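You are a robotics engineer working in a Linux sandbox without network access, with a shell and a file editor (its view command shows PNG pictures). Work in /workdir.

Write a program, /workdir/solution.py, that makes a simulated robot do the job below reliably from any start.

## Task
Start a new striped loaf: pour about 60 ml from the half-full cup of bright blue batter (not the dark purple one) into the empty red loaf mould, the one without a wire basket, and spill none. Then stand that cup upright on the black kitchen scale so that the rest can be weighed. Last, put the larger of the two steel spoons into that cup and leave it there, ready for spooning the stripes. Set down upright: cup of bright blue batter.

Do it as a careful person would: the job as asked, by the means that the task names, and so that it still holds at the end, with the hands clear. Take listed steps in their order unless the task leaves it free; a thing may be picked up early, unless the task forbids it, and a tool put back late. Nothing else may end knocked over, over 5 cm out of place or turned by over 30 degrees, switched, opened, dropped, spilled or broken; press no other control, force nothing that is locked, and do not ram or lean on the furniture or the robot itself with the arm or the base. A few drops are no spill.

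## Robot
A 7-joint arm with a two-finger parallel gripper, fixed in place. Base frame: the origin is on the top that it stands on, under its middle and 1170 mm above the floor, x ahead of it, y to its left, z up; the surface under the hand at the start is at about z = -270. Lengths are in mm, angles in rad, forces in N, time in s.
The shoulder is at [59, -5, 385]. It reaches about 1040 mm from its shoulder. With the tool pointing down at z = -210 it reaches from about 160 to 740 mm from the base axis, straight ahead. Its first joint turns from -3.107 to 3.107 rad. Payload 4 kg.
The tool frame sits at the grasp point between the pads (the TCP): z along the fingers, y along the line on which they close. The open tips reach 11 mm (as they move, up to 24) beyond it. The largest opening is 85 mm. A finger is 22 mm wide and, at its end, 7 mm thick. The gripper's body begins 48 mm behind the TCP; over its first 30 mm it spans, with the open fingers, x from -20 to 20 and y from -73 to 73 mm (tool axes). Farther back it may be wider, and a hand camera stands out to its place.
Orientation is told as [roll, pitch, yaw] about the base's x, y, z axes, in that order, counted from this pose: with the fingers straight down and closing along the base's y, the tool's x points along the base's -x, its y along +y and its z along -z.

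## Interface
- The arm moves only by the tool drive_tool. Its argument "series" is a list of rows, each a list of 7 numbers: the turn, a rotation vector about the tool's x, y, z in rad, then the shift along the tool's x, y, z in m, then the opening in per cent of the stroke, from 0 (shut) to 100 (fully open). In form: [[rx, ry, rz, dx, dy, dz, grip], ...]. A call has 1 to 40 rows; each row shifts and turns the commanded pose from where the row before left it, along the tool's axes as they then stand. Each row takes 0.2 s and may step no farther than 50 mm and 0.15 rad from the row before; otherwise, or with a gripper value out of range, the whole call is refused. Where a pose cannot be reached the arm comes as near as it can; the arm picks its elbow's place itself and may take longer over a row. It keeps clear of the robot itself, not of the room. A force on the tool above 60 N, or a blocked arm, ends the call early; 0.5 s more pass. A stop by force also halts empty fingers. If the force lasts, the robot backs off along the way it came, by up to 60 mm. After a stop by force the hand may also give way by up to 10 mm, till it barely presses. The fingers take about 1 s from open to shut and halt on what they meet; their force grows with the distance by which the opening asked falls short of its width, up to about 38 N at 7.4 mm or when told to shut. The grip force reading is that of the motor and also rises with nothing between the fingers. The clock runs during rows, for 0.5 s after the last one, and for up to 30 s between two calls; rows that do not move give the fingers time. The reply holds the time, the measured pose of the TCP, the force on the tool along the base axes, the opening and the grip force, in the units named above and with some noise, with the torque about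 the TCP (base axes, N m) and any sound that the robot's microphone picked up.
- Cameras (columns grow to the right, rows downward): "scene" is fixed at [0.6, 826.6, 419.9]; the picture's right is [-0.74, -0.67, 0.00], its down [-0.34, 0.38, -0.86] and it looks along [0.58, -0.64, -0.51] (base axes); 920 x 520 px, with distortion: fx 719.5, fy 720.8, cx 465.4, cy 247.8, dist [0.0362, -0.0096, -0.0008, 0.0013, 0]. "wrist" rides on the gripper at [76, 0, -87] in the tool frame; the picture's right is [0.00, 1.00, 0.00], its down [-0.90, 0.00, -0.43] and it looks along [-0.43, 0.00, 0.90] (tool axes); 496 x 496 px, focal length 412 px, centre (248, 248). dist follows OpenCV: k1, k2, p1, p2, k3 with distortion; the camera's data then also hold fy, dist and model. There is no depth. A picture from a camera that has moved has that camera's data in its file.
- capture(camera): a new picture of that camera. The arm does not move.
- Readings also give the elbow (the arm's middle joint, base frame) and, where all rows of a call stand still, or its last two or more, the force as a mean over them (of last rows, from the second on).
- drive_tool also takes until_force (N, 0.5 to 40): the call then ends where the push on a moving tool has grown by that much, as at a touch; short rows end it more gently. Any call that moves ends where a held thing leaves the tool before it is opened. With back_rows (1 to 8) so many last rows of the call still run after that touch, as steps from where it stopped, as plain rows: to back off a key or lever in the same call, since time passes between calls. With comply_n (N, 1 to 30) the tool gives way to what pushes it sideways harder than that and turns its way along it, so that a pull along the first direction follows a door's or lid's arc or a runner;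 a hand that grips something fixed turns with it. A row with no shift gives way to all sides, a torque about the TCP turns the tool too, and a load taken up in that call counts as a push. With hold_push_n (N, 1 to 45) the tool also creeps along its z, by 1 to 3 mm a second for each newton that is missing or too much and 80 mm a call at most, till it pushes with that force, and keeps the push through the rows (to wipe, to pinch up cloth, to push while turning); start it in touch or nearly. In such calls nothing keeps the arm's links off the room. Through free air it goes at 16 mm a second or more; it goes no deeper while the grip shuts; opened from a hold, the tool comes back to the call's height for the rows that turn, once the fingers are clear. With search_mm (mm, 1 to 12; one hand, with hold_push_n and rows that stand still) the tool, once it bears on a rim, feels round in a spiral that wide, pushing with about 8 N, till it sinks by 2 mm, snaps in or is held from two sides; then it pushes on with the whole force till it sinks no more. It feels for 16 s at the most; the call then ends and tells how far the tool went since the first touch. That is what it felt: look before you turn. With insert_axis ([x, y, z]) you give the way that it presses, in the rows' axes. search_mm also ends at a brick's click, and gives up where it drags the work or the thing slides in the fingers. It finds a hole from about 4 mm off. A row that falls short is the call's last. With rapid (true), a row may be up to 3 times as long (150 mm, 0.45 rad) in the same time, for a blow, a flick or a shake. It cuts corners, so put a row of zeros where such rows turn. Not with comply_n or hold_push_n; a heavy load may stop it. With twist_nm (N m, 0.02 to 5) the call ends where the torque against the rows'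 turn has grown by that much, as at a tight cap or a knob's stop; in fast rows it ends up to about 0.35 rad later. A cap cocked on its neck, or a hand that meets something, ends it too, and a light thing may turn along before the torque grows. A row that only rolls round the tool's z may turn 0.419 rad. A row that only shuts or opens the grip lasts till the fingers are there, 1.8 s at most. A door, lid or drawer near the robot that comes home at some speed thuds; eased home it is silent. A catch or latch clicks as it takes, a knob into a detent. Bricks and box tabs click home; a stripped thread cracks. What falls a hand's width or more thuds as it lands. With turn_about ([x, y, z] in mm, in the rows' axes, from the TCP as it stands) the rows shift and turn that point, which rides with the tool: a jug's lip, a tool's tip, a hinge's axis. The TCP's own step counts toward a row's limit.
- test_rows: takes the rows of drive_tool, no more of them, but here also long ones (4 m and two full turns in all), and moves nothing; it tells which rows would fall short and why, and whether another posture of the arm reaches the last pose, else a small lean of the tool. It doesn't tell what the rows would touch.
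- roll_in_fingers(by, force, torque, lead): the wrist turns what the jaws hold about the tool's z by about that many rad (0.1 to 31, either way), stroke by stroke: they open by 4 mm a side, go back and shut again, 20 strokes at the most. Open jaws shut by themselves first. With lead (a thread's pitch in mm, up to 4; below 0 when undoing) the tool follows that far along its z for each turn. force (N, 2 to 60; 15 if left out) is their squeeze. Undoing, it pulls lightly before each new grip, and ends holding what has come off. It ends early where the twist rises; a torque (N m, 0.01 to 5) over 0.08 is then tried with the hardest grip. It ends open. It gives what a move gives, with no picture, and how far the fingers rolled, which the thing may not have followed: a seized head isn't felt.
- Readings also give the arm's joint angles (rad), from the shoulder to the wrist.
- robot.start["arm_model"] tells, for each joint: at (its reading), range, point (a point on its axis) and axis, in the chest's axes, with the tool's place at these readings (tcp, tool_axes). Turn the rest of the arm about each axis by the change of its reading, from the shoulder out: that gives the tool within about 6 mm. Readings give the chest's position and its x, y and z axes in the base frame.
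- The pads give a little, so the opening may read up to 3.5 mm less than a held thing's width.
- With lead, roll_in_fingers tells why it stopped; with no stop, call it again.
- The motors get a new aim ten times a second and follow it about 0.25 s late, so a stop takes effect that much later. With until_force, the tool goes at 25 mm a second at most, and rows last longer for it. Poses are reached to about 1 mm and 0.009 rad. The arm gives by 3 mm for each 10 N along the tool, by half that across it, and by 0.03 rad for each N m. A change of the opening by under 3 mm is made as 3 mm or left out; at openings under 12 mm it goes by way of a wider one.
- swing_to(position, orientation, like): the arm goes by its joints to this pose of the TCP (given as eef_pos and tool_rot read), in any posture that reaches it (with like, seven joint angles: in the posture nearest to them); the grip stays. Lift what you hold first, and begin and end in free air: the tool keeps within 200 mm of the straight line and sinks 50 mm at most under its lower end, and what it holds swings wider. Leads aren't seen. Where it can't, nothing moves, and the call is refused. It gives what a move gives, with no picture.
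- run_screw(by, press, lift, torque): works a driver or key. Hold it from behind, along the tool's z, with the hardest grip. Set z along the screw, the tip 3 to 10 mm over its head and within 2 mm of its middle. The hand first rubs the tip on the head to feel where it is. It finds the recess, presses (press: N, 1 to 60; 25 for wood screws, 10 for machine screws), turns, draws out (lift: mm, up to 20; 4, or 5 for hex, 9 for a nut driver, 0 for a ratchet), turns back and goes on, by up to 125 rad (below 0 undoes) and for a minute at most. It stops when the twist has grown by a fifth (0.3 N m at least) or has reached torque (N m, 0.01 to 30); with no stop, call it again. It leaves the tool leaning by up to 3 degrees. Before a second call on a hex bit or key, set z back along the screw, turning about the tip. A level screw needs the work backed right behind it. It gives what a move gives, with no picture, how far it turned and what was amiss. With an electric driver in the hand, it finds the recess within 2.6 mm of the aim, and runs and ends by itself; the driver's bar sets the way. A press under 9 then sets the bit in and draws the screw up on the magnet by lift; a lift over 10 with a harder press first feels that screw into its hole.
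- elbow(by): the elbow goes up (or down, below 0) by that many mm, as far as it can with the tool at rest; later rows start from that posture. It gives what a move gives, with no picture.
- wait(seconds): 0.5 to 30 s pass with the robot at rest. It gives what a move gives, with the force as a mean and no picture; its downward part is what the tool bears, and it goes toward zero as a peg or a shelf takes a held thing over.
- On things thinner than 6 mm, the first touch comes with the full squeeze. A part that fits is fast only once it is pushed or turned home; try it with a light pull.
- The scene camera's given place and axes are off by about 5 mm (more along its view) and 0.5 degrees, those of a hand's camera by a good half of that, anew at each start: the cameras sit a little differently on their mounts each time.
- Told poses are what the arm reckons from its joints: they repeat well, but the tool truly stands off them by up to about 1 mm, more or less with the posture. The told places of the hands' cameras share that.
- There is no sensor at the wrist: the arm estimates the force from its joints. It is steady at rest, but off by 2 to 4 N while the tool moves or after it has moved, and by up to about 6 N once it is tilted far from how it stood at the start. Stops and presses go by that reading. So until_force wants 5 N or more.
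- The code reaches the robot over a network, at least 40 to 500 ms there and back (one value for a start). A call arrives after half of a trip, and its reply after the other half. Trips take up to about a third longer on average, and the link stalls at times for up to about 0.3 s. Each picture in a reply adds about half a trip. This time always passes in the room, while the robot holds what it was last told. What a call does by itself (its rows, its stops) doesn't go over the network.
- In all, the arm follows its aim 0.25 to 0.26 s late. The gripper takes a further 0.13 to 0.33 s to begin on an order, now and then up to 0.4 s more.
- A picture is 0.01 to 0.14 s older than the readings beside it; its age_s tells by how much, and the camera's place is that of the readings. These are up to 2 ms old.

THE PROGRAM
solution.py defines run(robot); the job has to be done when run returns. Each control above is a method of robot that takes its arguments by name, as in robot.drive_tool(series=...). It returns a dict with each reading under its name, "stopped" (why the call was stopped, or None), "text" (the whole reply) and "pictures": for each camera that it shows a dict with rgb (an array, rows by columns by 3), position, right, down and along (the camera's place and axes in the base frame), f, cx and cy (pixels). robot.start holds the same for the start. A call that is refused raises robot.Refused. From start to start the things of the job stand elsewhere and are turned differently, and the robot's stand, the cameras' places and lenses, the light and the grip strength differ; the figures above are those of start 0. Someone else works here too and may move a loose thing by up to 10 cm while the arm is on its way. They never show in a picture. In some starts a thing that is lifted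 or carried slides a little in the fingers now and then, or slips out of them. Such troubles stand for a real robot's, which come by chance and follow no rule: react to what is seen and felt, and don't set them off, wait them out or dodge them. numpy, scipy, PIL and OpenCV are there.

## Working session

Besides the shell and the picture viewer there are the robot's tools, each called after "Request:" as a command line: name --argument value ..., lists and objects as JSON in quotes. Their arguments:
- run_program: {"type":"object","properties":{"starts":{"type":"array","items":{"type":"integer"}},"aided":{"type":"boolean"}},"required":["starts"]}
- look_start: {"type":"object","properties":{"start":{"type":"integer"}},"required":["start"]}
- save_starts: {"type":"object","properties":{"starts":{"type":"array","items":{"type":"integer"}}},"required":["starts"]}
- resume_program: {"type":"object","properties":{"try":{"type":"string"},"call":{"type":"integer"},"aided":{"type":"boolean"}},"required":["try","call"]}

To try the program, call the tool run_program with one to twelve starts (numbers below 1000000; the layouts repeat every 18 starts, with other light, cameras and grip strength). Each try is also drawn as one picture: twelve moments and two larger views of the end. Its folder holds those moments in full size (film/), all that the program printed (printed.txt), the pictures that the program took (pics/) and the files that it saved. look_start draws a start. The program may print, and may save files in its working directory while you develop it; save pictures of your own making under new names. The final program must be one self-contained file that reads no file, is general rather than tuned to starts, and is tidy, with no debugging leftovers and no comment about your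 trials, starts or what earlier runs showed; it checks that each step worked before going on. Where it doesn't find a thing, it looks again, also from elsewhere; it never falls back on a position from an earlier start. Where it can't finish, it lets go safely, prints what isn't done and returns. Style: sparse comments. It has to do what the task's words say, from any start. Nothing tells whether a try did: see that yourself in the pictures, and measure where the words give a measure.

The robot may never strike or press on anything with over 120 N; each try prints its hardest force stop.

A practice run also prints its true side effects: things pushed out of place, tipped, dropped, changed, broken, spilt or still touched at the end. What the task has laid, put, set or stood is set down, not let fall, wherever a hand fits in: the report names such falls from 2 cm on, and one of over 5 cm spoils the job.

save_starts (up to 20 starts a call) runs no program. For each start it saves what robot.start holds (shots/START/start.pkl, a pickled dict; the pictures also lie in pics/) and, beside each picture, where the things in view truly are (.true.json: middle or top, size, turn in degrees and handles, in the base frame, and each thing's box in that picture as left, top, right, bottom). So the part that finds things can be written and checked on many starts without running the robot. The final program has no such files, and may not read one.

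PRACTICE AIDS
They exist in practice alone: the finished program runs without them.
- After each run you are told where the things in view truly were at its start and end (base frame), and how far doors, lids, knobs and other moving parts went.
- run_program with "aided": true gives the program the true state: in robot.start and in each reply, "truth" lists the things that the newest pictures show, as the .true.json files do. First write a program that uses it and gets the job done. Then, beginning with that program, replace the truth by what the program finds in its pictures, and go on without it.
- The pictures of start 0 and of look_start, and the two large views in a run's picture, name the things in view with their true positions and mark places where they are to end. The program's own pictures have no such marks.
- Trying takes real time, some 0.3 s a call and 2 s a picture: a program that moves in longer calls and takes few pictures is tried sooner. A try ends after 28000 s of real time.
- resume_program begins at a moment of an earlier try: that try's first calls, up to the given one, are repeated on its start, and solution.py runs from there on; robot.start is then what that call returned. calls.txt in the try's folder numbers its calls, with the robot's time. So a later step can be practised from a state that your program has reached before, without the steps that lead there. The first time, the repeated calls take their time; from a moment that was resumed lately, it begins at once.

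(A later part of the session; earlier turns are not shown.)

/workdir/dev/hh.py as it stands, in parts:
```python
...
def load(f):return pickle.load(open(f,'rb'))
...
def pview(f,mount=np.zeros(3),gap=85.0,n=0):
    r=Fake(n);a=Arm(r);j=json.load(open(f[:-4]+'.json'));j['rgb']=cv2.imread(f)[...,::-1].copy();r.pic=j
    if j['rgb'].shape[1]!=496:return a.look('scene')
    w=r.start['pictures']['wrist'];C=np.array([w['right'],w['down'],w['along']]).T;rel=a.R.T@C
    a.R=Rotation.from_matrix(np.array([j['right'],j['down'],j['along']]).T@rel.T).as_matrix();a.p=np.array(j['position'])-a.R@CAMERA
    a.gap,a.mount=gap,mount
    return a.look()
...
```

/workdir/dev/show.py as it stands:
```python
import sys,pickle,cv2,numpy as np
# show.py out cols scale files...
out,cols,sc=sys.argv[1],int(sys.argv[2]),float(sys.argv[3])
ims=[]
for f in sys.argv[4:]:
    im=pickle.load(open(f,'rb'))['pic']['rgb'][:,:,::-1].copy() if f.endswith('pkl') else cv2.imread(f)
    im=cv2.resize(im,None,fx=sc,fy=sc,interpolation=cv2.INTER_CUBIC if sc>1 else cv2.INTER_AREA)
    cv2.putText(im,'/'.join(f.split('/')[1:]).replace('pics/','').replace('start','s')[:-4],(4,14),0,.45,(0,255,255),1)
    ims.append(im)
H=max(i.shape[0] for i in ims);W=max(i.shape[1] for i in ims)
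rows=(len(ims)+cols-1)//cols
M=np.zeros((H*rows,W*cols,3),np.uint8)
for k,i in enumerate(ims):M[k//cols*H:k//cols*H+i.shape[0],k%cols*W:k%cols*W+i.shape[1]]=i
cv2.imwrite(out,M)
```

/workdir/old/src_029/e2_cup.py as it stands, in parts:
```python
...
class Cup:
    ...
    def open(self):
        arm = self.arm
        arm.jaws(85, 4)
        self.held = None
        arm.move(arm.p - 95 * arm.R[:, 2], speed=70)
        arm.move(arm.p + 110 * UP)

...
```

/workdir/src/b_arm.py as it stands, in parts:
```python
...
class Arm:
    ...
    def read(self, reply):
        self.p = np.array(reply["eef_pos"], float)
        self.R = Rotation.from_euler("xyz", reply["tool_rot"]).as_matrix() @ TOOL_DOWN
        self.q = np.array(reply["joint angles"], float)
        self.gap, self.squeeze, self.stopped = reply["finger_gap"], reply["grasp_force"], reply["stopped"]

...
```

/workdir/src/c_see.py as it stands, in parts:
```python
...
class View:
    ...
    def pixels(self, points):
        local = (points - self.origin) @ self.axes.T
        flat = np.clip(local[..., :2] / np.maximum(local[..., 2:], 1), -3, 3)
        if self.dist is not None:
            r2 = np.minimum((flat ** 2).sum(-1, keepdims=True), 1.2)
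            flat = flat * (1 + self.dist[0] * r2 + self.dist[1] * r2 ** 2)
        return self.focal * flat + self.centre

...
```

View /tmp/m.png

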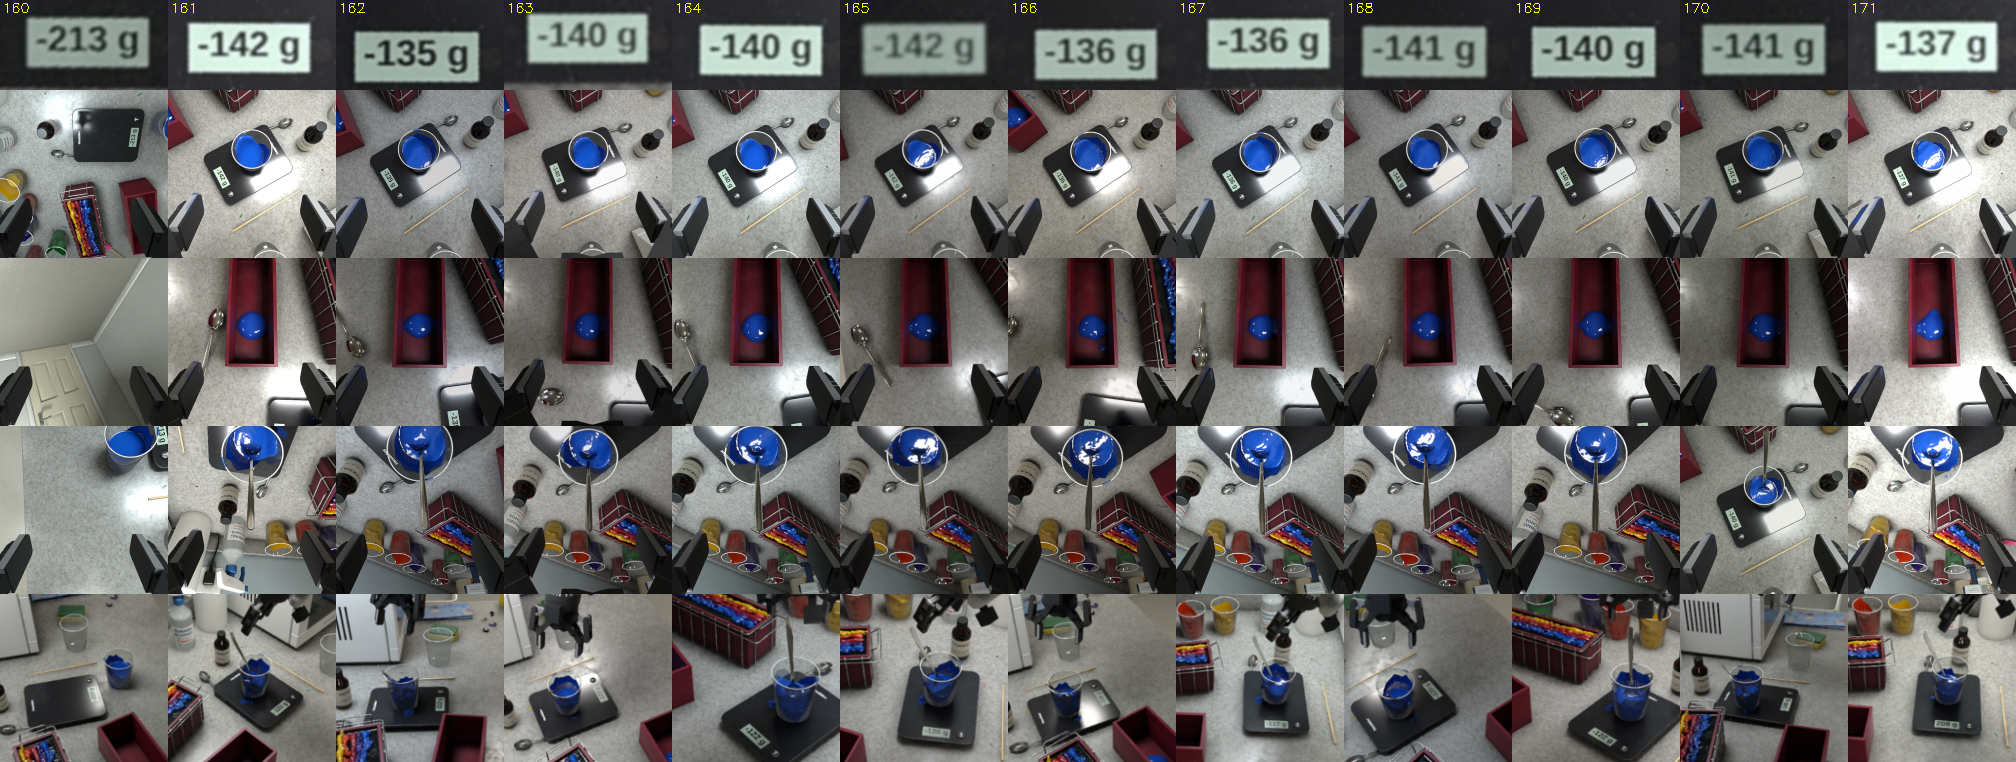

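Request:
run_program --starts '[160]'

```text
start 160: the program ran to its end; ended at 45 s after 31 calls; force stops 0; side effects: none; picture: runs/049_start160/film.png
truly, at the start (base frame, mm): cup of blue batter middle [325.0, 376.0, -220.0], turned -165.0 degrees; empty loaf mould middle [684.0, 347.0, -222.0], turned 14.0 degrees; kitchen scale pan top [370.0, 182.0, -251.0], turned 180.0 degrees; spoon middle [663.0, 512.0, -261.0], turned -161.0 degrees; lid middle [340.0, 20.0, -161.0], turned 170.0 degrees; alcohol spray trigger middle [404.0, -150.0, -90.0], turned to -0.0 degrees (shut 0.0, open 20.0); bottle of patchouli oil middle [340.0, 20.0, -213.0], turned 170.0 degrees; kitchen scale middle [370.0, 200.0, -260.0], turned 180.0 degrees; alcohol spray middle [378.0, -135.0, -158.0], turned 150.0 degrees; teaspoon middle [435.0, 79.0, -263.0], turned -99.0 degrees; kitchen roll middle [230.0, -150.0, -155.0], turned 180.0 degrees; kitchen scale tare button middle [315.0, 286.0, -251.0], slid to -0.0 (shut 0.0, open 2.0); microwave plug middle [305.0, -241.0, -100.0], turned 180.0 degrees; swirl stick middle [225.0, 220.0, -267.0], turned -89.0 degrees; empty mixing cup middle [125.0, 280.0, -220.0], turned 180.0 degrees
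truly, at the end (base frame, mm): cup of blue batter middle [325.0, 376.0, -220.0], turned -165.0 degrees; empty loaf mould middle [684.0, 347.0, -222.0], turned 14.0 degrees; kitchen scale pan top [370.0, 182.0, -251.0], turned 180.0 degrees; spoon middle [663.0, 512.0, -261.0], turned -161.0 degrees; empty mixing cup middle [125.0, 280.0, -220.0], turned 180.0 degrees; kitchen scale tare button middle [315.0, 286.0, -251.0], slid to -0.0 (shut 0.0, open 2.0); swirl stick middle [225.0, 220.0, -267.0], turned -89.0 degrees; soap trimming middle [-81.0, 447.0, -266.0], turned -155.0 degrees; kitchen scale middle [370.0, 200.0, -260.0], turned 180.0 degrees; sponge middle [-40.0, 295.0, -254.0]; soap trimming middle [-124.0, 477.0, -264.0], turned -108.0 degrees; microwave door middle [-34.0, 142.0, -129.0], turned to 0.0 degrees (shut 0.0, open 100.0); soap trimming middle [-167.0, 449.0, -266.0], turned -61.0 degrees
truly, parts that move: alcohol spray trigger turns from 0 (shut) to 20 (open) degrees: -0 at the start, -0 to -0 on the way, -0 at the end; kitchen scale tare button slides from 0 (shut) to 2 (open) mm: -0 at the start, -0 to -0 on the way, -0 at the end; microwave door turns from 0 (shut) to 100 (open) degrees: 0 at the start, 0 to 0 on the way, 0 at the end
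0.97  0.13  0.8  -1.6 ] [508. 520.  29.] [-0.    0.61  2.8 ] None
12 swing_to 0 [-1.65 -1.25 -2.58  1.52  0.18  0.5  -1.85] -> [-1.64 -1.25 -2.56  1.52  0.15  0.5  -1.82] [410. 418.  12.] [-0.01  0.62  2.73] None
13 swing_to 0 [-1.44 -1.14 -2.55  2.07  0.23  0.21 -2.09] -> [-1.43 -1.15 -2.52  2.07  0.14  0.2  -2.  ] [304. 276.  29.] [-0.    0.61  2.66] None
15 swing_to 0 [-1.58 -1.16 -2.55  1.8   0.21  0.35 -1.91] -> [-1.57 -1.17 -2.54  1.79  0.16  0.36 -1.87] [371. 350.  29.] [0.   0.61 2.71] None
17 swing_to REFUSED it found no way there; nothing moved {'position': [140.182, 324.194, 28.856], 'orientation': [-0.0, 0.611, 3.107], 'like': [-0.911, -1.145, -2.546, 2.145, 0.189, 0.167, -2.116]} [0]
18 drive_tool 12 [] -> [-1.39 -1.09 -2.73  2.05  0.99  0.28 -2.74] [253. 336.  28.] [-0.    0.61  2.92] None
20 swing_to 0 [-1.59 -1.13 -2.81  1.66  0.69  0.51 -2.24] -> [-1.56 -1.14 -2.75  1.65  0.58  0.48 -2.16] [323. 446.  29.] [-0.    0.62  2.92] None
22 swing_to 0 [-1.45 -1.28 -2.73  1.55 -0.22  0.1  -1.48] -> [-1.45 -1.28 -2.73  1.55 -0.26  0.1  -1.45] [212. 577. -52.] [-0.29  0.34  3.  ] None
23 swing_to REFUSED it found no way there; nothing moved {'position': [214.362, 665.614, -41.704], 'orientation': [-0.652, 0.508, 2.91], 'like': [-1.348, -1.41, -2.709, 1.45, -1.034, -0.288, -0.804]} [0]
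24 drive_tool 6 [] -> [-1.42 -1.3  -2.73  1.54  1.14  0.05 -2.88] [213. 600. -49.] [-0.38  0.38  2.99] None
25 swing_to REFUSED it found no way there; nothing moved {'position': [265.457, 600.51, -23.615], 'orientation': [-0.764, 0.892, 2.601], 'like': [-1.244, -1.545, -2.687, 1.35, -1.843, -0.675, -0.127]} [0]
26 drive_tool 10 [] -> [-1.42 -1.3  -2.73  1.54  1.14  0.05 -2.88] [213. 600. -49.] [-0.38  0.39  2.99] None
27 swing_to REFUSED it found no way there; nothing moved {'position': [233.495, 404.789, -56.538], 'orientation': [-0.0, 1.187, 2.838], 'like': [-1.139, -1.679, -2.666, 1.249, -2.652, -1.061, 0.55]} [0]
28 drive_tool 15 [] -> [-1.44 -1.4  -3.06  1.46  1.15  0.85 -2.92] [224. 490. -53.] [-0.18  0.83  2.87] None
29 drive_tool 8 [] -> [-1.43 -1.43 -3.05  1.44  1.13  0.87 -2.92] [225. 486. -59.] [-0.18  0.85  2.85] None
31 drive_tool 16 [] -> [-1.42 -1.44 -3.05  1.43  1.12  0.87 -2.91] [226. 484. -63.] [-0.17  0.86  2.86] stopped in row 3: the arm was blocked (arm near the robot's body); the commanded pose is now the measured one
the arm was stopped: stopped in row 3: the arm was blocked (arm near the robot's body); the commanded pose is now the measured one
```

View /workdir/runs/048_start171/film.png

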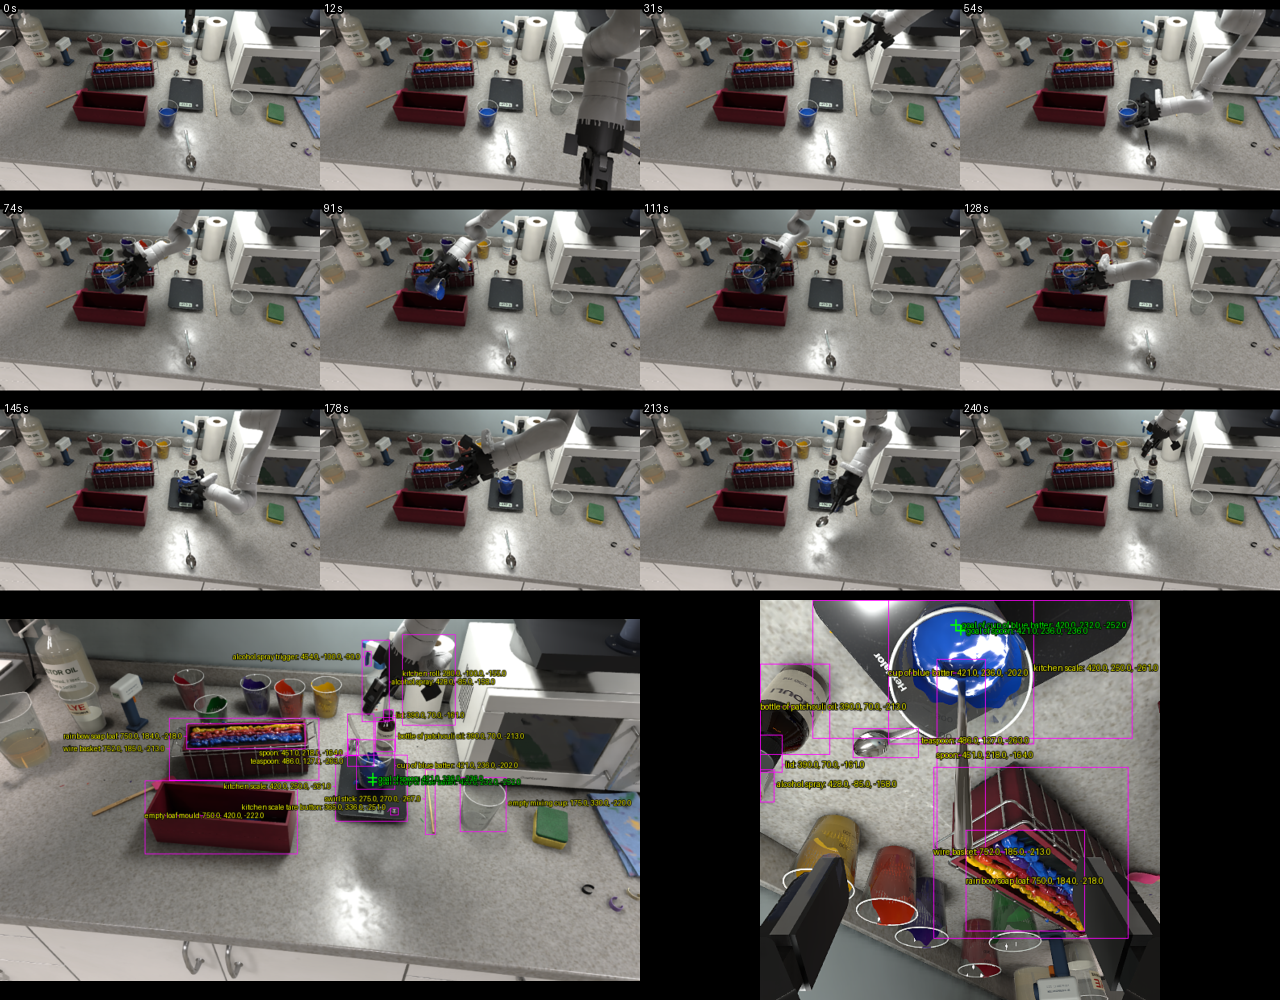

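Request:
save_starts --starts '[160,142,124]'

```text
shots/160: start.pkl, pics/000_scene.true.json, pics/000_wrist.true.json
shots/142: start.pkl, pics/000_scene.true.json, pics/000_wrist.true.json
shots/124: start.pkl, pics/000_scene.true.json, pics/000_wrist.true.json
```

```bash
cd /workdir && cat runs/049_start160/printed.txt | cut -c1-260; ls runs/048_start171/film; python3 dev/show.py /tmp/a.png 3 0.7 runs/049_start160/film/*0[0-5]* 2>&1 | tail -1; ls runs/049_start160/film
```

```text
3 swing_to 0 [-1.54 -0.98 -1.92  2.25 -1.26  0.96 -2.22] -> [-1.54 -0.96 -1.94  2.26 -1.25  0.93 -2.22] [266. 246. 120.] [ 0.   -0.    0.48] None
4 swing_to 0 [-1.54 -1.18 -2.34  1.48 -1.26  0.95 -2.22] -> [-1.52 -1.2  -2.3   1.47 -1.29  0.98 -2.22] [216. 566.  43.] [ 0.17 -0.14  1.23] None
5 swing_to 0 [-1.54 -1.4  -2.74  0.7  -1.26  0.96 -2.22] -> [-1.52 -1.41 -2.68  0.7  -1.31  0.98 -2.22] [-62. 808.  72.] [ 0.49 -0.52  1.66] None
7 swing_to 0 [-1.82 -1.42 -2.64  0.72 -0.61  0.96 -1.89] -> [-1.8  -1.44 -2.57  0.72 -0.69  0.98 -1.86] [318. 676. -11.] [-0.11 -0.08  2.19] None
8 swing_to 0 [-2.12 -1.44 -2.6   0.75  0.09  0.93 -1.55] -> [-2.12 -1.44 -2.58  0.74  0.07  0.94 -1.55] [638. 432.  28.] [0.   0.61 2.59] None
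10 swing_to 0 [-1.84 -1.37 -2.59  0.97  0.1   0.81 -1.59] -> [-1.85 -1.36 -2.61  0.97  0.13  0.8  -1.6 ] [508. 520.  29.] [-0.    0.61  2.8 ] None
12 swing_to 0 [-1.65 -1.25 -2.58  1.52  0.18  0.5  -1.85] -> [-1.64 -1.25 -2.56  1.52  0.15  0.5  -1.82] [410. 418.  12.] [-0.01  0.62  2.73] None
13 swing_to 0 [-1.44 -1.14 -2.55  2.07  0.23  0.21 -2.09] -> [-1.43 -1.15 -2.52  2.07  0.14  0.2  -2.  ] [304. 276.  29.] [-0.    0.61  2.66] None
15 swing_to 0 [-1.58 -1.16 -2.55  1.8   0.21  0.35 -1.91] -> [-1.57 -1.17 -2.54  1.79  0.16  0.36 -1.87] [371. 350.  29.] [0.   0.61 2.71] None
17 swing_to REFUSED it found no way there; nothing moved {'position': [140.182, 324.194, 28.856], 'orientation': [-0.0, 0.611, 3.107], 'like': [-0.911, -1.145, -2.546, 2.145, 0.189, 0.167, -2.116]} [0]
18 drive_tool 12 [] -> [-1.39 -1.09 -2.73  2.05  0.99  0.28 -2.74] [253. 336.  28.] [-0.    0.61  2.92] None
20 swing_to 0 [-1.59 -1.13 -2.81  1.66  0.69  0.51 -2.24] -> [-1.56 -1.14 -2.75  1.65  0.58  0.48 -2.16] [323. 446.  29.] [-0.    0.62  2.92] None
22 swing_to 0 [-1.45 -1.28 -2.73  1.55 -0.22  0.1  -1.48] -> [-1.45 -1.28 -2.73  1.55 -0.26  0.1  -1.45] [212. 577. -52.] [-0.29  0.34  3.  ] None
23 swing_to REFUSED it found no way there; nothing moved {'position': [214.362, 665.614, -41.704], 'orientation': [-0.652, 0.508, 2.91], 'like': [-1.348, -1.41, -2.709, 1.45, -1.034, -0.288, -0.804]} [0]
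24 drive_tool 6 [] -> [-1.42 -1.3  -2.73  1.54  1.14  0.05 -2.88] [213. 600. -49.] [-0.38  0.38  2.99] None
25 swing_to REFUSED it found no way there; nothing moved {'position': [265.457, 600.51, -23.615], 'orientation': [-0.764, 0.892, 2.601], 'like': [-1.244, -1.545, -2.687, 1.35, -1.843, -0.675, -0.127]} [0]
26 drive_tool 10 [] -> [-1.42 -1.3  -2.73  1.54  1.14  0.05 -2.88] [213. 600. -49.] [-0.38  0.39  2.99] None
27 swing_to REFUSED it found no way there; nothing moved {'position': [233.495, 404.789, -56.538], 'orientation': [-0.0, 1.187, 2.838], 'like': [-1.139, -1.679, -2.666, 1.249, -2.652, -1.061, 0.55]} [0]
28 drive_tool 15 [] -> [-1.44 -1.4  -3.06  1.46  1.15  0.85 -2.92] [224. 490. -53.] [-0.18  0.83  2.87] None
29 drive_tool 8 [] -> [-1.43 -1.43 -3.05  1.44  1.13  0.87 -2.92] [225. 486. -59.] [-0.18  0.85  2.85] None
31 drive_tool 16 [] -> [-1.42 -1.44 -3.05  1.43  1.12  0.87 -2.91] [226. 484. -63.] [-0.17  0.86  2.86] stopped in row 3: the arm was blocked (arm near the robot's body); the commanded pose is now the measured one
the arm was stopped: stopped in row 3: the arm was blocked (arm near the robot's body); the commanded pose is now the measured one
00_0s.png
01_12s.png
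02_31s.png
03_54s.png
04_74s.png
05_91s.png
06_111s.png
07_128s.png
08_145s.png
09_178s.png
10_213s.png
11_240s.png
00_0s.png
01_0s.png
02_8s.png
03_8s.png
04_14s.png
05_19s.png
06_24s.png
07_31s.png
08_39s.png
09_39s.png
10_45s.png
11_45s.png
```

```bash
cd /workdir && cat > dev/k30.py <<'EOF'
exec(open('/workdir/dev/hh.py').read())
for s in (16,160,142,124):
    d=load(f'shots/{s}/start.pkl')
    print(s,{k:v for k,v in d.items() if k not in('pictures','text','arm_model')})
    print(np.array(d['arm_model']['range']).T, d['pictures']['scene']['position'])
print(d['text'][:1500])
print(load('shots/160/start.pkl')['text'][:1500])
EOF
python3 dev/k30.py; python3 dev/show.py /tmp/a.png 2 1 shots/160/pics/000_scene.png shots/142/pics/000_scene.png runs/049_start160/film/03_8s.png runs/049_start160/film/11_45s.png
```

```text
16 {'stopped': None, 'clock': 0.0, 'eef_pos': [752.1, 20.6, 119.5], 'tool_rot': [0.0, 0.0, -0.004], 'wrist_force': [0.0, 0.0, 0.0], 'moment': [0.0, 0.0, 0.0], 'finger_gap': 85.3, 'grasp_force': 0.1, 'joint angles': [0.286, 1.321, 0.988, 0.707, -0.96, 1.412, -2.848], 'elbow': [454.9, 106.9, 484.0], 'chest position': [-0.1, 0.1, 384.9], 'chest axes': [[1.0, -0.0004, 0.0], [0.0004, 1.0, 0.0], [0.0, 0.0, 1.0]]}
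[[-3.05 -2.2  -3.05  0.03 -3.05 -2.04 -3.05]
 [ 3.05  2.2   3.05  2.53  3.05  2.04  3.05]] [-84.5 601.8 559.4]
160 {'stopped': None, 'clock': 0.0, 'eef_pos': [356.6, 122.2, 120.1], 'tool_rot': [0.002, -0.002, -0.002], 'wrist_force': [0.0, 0.0, 0.0], 'moment': [0.0, 0.0, 0.0], 'finger_gap': 85.1, 'grasp_force': 0.0, 'joint angles': [-2.021, -0.977, -1.923, 2.253, -1.257, 0.96, -2.218], 'elbow': [201.0, 323.0, 614.8], 'chest position': [0.1, -0.1, 384.9], 'chest axes': [[1.0, -0.0004, 0.0], [0.0004, 1.0, 0.0], [0.0, 0.0, 1.0]]}
[[-3.05 -2.2  -3.05  0.03 -3.05 -2.04 -3.05]
 [ 3.05  2.2   3.05  2.53  3.05  2.04  3.05]] [1103.4  153.5  567.5]
142 {'stopped': None, 'clock': 0.0, 'eef_pos': [395.4, 373.4, 133.5], 'tool_rot': [0.002, 0.0, 0.0], 'wrist_force': [0.0, 0.0, 0.0], 'moment': [0.0, 0.0, 0.0], 'finger_gap': 85.2, 'grasp_force': 0.1, 'joint angles': [1.211, 0.855, 0.614, 1.665, 2.51, -0.827, -0.318], 'elbow': [179.0, 296.9, 658.1], 'chest position': [-0.0, -0.2, 384.7], 'chest axes': [[1.0, -0.0004, 0.0], [0.0004, 1.0, 0.0], [0.0, 0.0, 1.0]]}
[[-3.05 -2.2  -3.05  0.03 -3.05 -2.04 -3.05]
 [ 3.05  2.2   3.05  2.53  3.05  2.04  3.05]] [-223.   386.7  474.1]
124 {'stopped': None, 'clock': 0.0, 'eef_pos': [407.7, 261.2, 123.5], 'tool_rot': [0.002, 0.002, 0.0], 'wrist_force': [0.0, 0.0, 0.0], 'moment': [0.0, 0.0, 0.0], 'finger_gap': 85.3, 'grasp_force': 0.1, 'joint angles': [1.225, 0.895, 0.92, 1.92, -0.97, 0.853, -2.915], 'elbow': [180.0, 309.2, 644.2], 'chest position': [-0.0, -0.0, 384.7], 'chest axes': [[1.0, 0.0, 0.0], [0.0, 1.0, 0.0], [0.0, 0.0, 1.0]]}
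[[-3.05 -2.2  -3.05  0.03 -3.05 -2.04 -3.05]
 [ 3.05  2.2   3.05  2.53  3.05  2.04  3.05]] [ -4.6 888.5 390.6]
clock: 0.0
eef_pos: [407.7, 261.2, 123.5]
tool_rot: [0.002, 0.002, 0.0]
wrist_force: [0.0, 0.0, 0.0]
moment: [0.0, 0.0, 0.0]
finger_gap: 85.3
grasp_force: 0.1
joint angles: [1.225, 0.895, 0.92, 1.92, -0.97, 0.853, -2.915]
elbow: [180.0, 309.2, 644.2]
chest position: [-0.0, -0.0, 384.7]
chest axes: [[1.0, 0.0, 0.0], [0.0, 1.0, 0.0], [0.0, 0.0, 1.0]]
clock: 0.0
eef_pos: [356.6, 122.2, 120.1]
tool_rot: [0.002, -0.002, -0.002]
wrist_force: [0.0, 0.0, 0.0]
moment: [0.0, 0.0, 0.0]
finger_gap: 85.1
grasp_force: 0.0
joint angles: [-2.021, -0.977, -1.923, 2.253, -1.257, 0.96, -2.218]
elbow: [201.0, 323.0, 614.8]
chest position: [0.1, -0.1, 384.9]
chest axes: [[1.0, -0.0004, 0.0], [0.0004, 1.0, 0.0], [0.0, 0.0, 1.0]]
```

View /tmp/a.png

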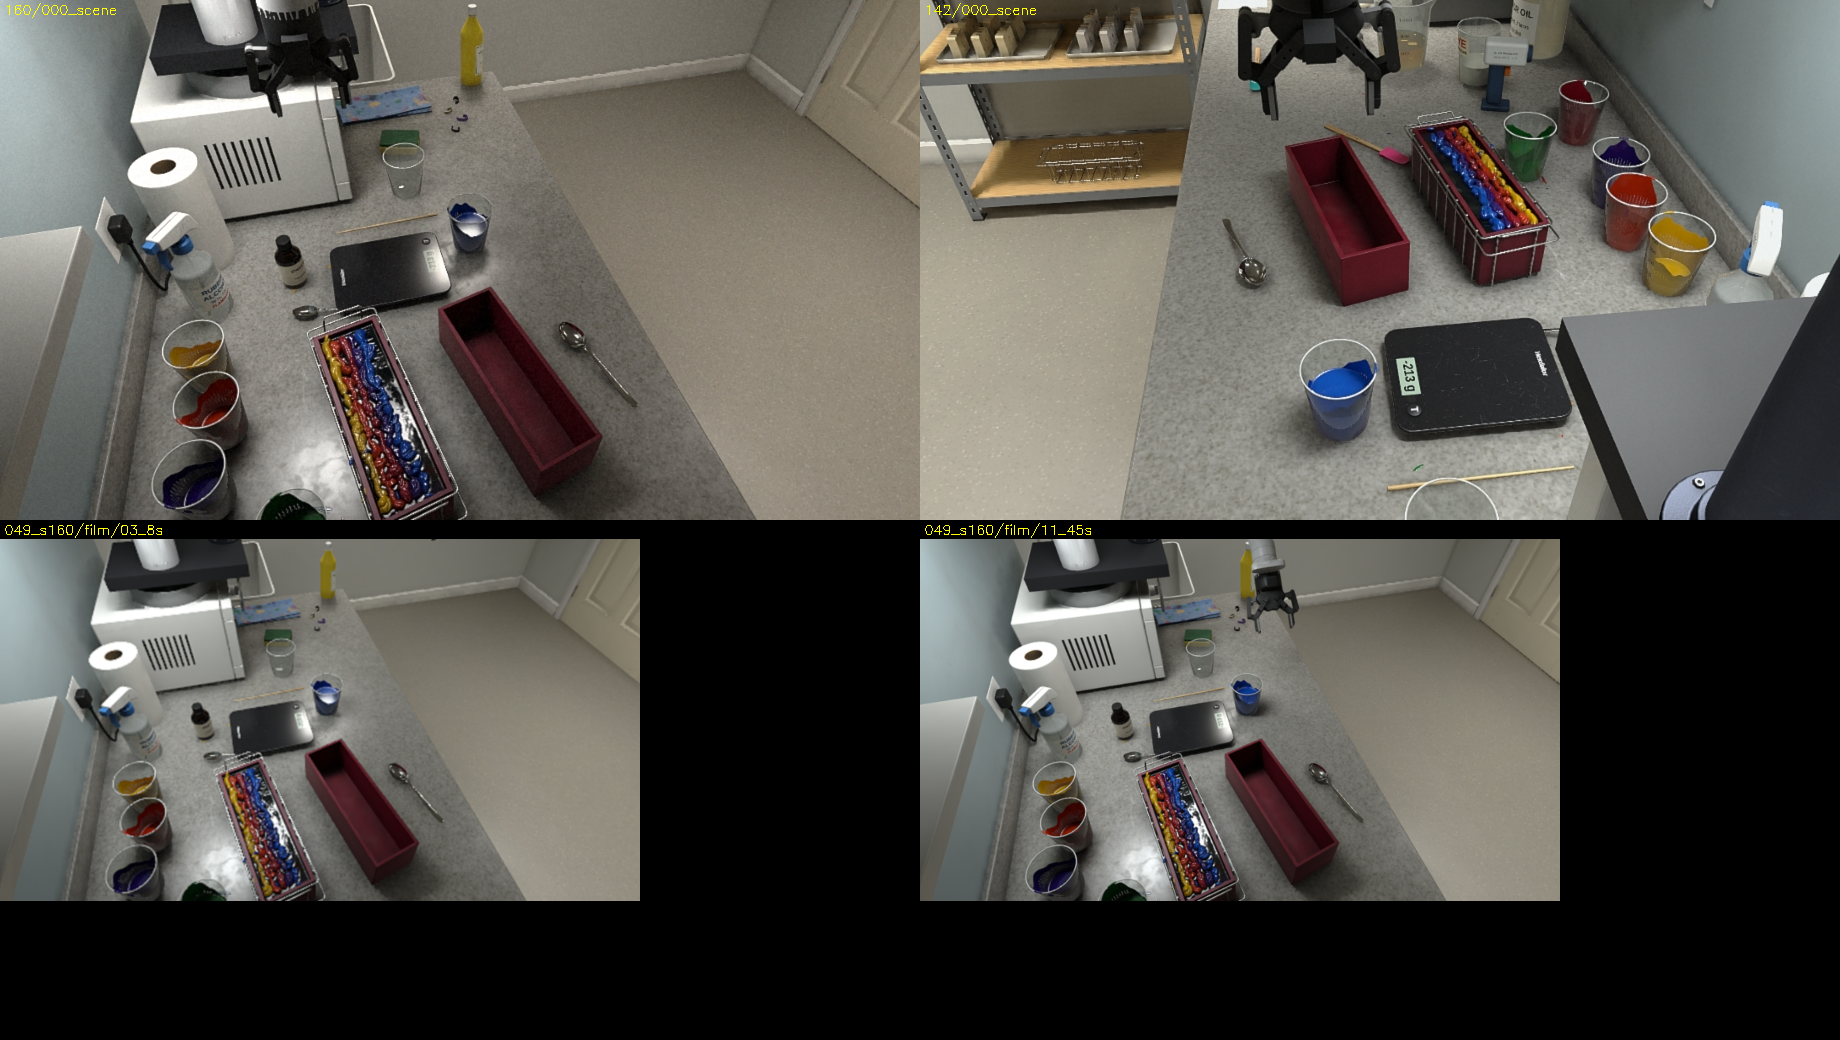

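```bash
cd /workdir; ls shots | wc -l; ls shots | tr '\n' ' '
```

```text
41
0 1 10 11 12 124 13 14 142 15 16 160 17 2 3 4 5 6 7 8 9 900000 900001 900002 900003 900004 900005 900006 900007 900008 900009 900010 900011 900012 900013 900014 900015 900016 900017 900018 900019 
```

Request:
look_start --start 160

```text
clock: 0.0
eef_pos: [356.6, 122.2, 120.1]
tool_rot: [0.002, -0.002, -0.002]
wrist_force: [0.0, 0.0, 0.0]
moment: [0.0, 0.0, 0.0]
finger_gap: 85.1
grasp_force: 0.0
joint angles: [-2.021, -0.977, -1.923, 2.253, -1.257, 0.96, -2.218]
elbow: [201.0, 323.0, 614.8]
chest position: [0.1, -0.1, 384.9]
chest axes: [[1.0, -0.0004, 0.0], [0.0004, 1.0, 0.0], [0.0, 0.0, 1.0]]
pictures: runs/051_start160/pics/000_scene.png, runs/051_start160/pics/000_wrist.png
```

```bash
cd /workdir && cat > dev/k31.py <<'EOF'
exec(open('/workdir/dev/hh.py').read())
rows=[]
for d in sorted(glob.glob('shots/*/pics'))+sorted(glob.glob('runs/*_start*/pics')):
    f=d+'/000_scene.json'
    if not os.path.exists(f):continue
    j=json.load(open(f));s=int(d.split('/')[1].split('start')[-1])
    rows.append((s,tuple(np.round(j['position'])),d))
seen={}
for s,p,d in rows:seen.setdefault(s,(p,d))
print(len(seen))
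vis=[]
for s,(p,d) in sorted(seen.items()):
    v=pview(d+'/000_scene.png')
    px=v.pixels(np.array([[0,0,40.],[0,150,40],[-100,100,40]]))
    ok=((px>0)&(px<[920,520])).all(1).sum()
    if ok>=2:vis.append((s,p,d))
print(len(vis))
ims=[]
for s,p,d in vis[:40]:
    im=cv2.imread(d+'/000_scene.png');v=pview(d+'/000_scene.png');c=v.pixels(np.array([0,0,40.])).astype(int)
    im=cv2.copyMakeBorder(im,300,300,300,300,0)[c[1]+300-160:c[1]+300+160,c[0]+300-200:c[0]+300+200].copy()
    if im.shape[:2]!=(320,400):continue
    im=cv2.resize(im,(250,200),interpolation=cv2.INTER_AREA)
    cv2.putText(im,f'{s} {np.int_(p)}',(2,12),0,.45,(0,255,255),1);ims.append(im)
while len(ims)%8:ims.append(0*ims[0])
cv2.imwrite('/tmp/a.png',np.vstack([np.hstack(ims[i:i+8]) for i in range(0,len(ims),8)]))
P=np.array([p for p,d in seen.values()]);print(np.round(np.degrees(np.arctan2(P[:,1]-350,P[:,0]-550))).astype(int).tolist())
EOF
python3 dev/k31.py
```

```text
130
87
[139, -34, 150, 44, -2, 136, 4, 105, 177, 117, 158, -20, 145, 117, 134, 134, 168, 94, 45, 166, 130, -16, -6, -26, 98, 153, 25, -30, -54, 146, 15, 0, 104, -5, -18, -44, 75, 136, 157, 137, 36, -18, 146, -4, 65, -35, 153, 130, -8, 111, 127, 126, 12, 153, 162, -23, -52, 109, 163, -42, 152, 23, -30, 13, -25, -15, 8, 140, 67, 162, 43, 114, 100, -23, 173, -18, -40, 20, 145, -25, 134, 146, 146, 109, 104, 75, 135, -11, 142, 144, 140, 63, 57, -14, 105, 43, -18, -11, -24, -23, 39, 49, 132, 93, 142, -16, 171, 127, 3, 149, 80, 142, 86, -17, 127, 85, 105, 108, -13, 42, -2, -31, 150, 108, -32, 93, -43, 141, 12, 97]
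```

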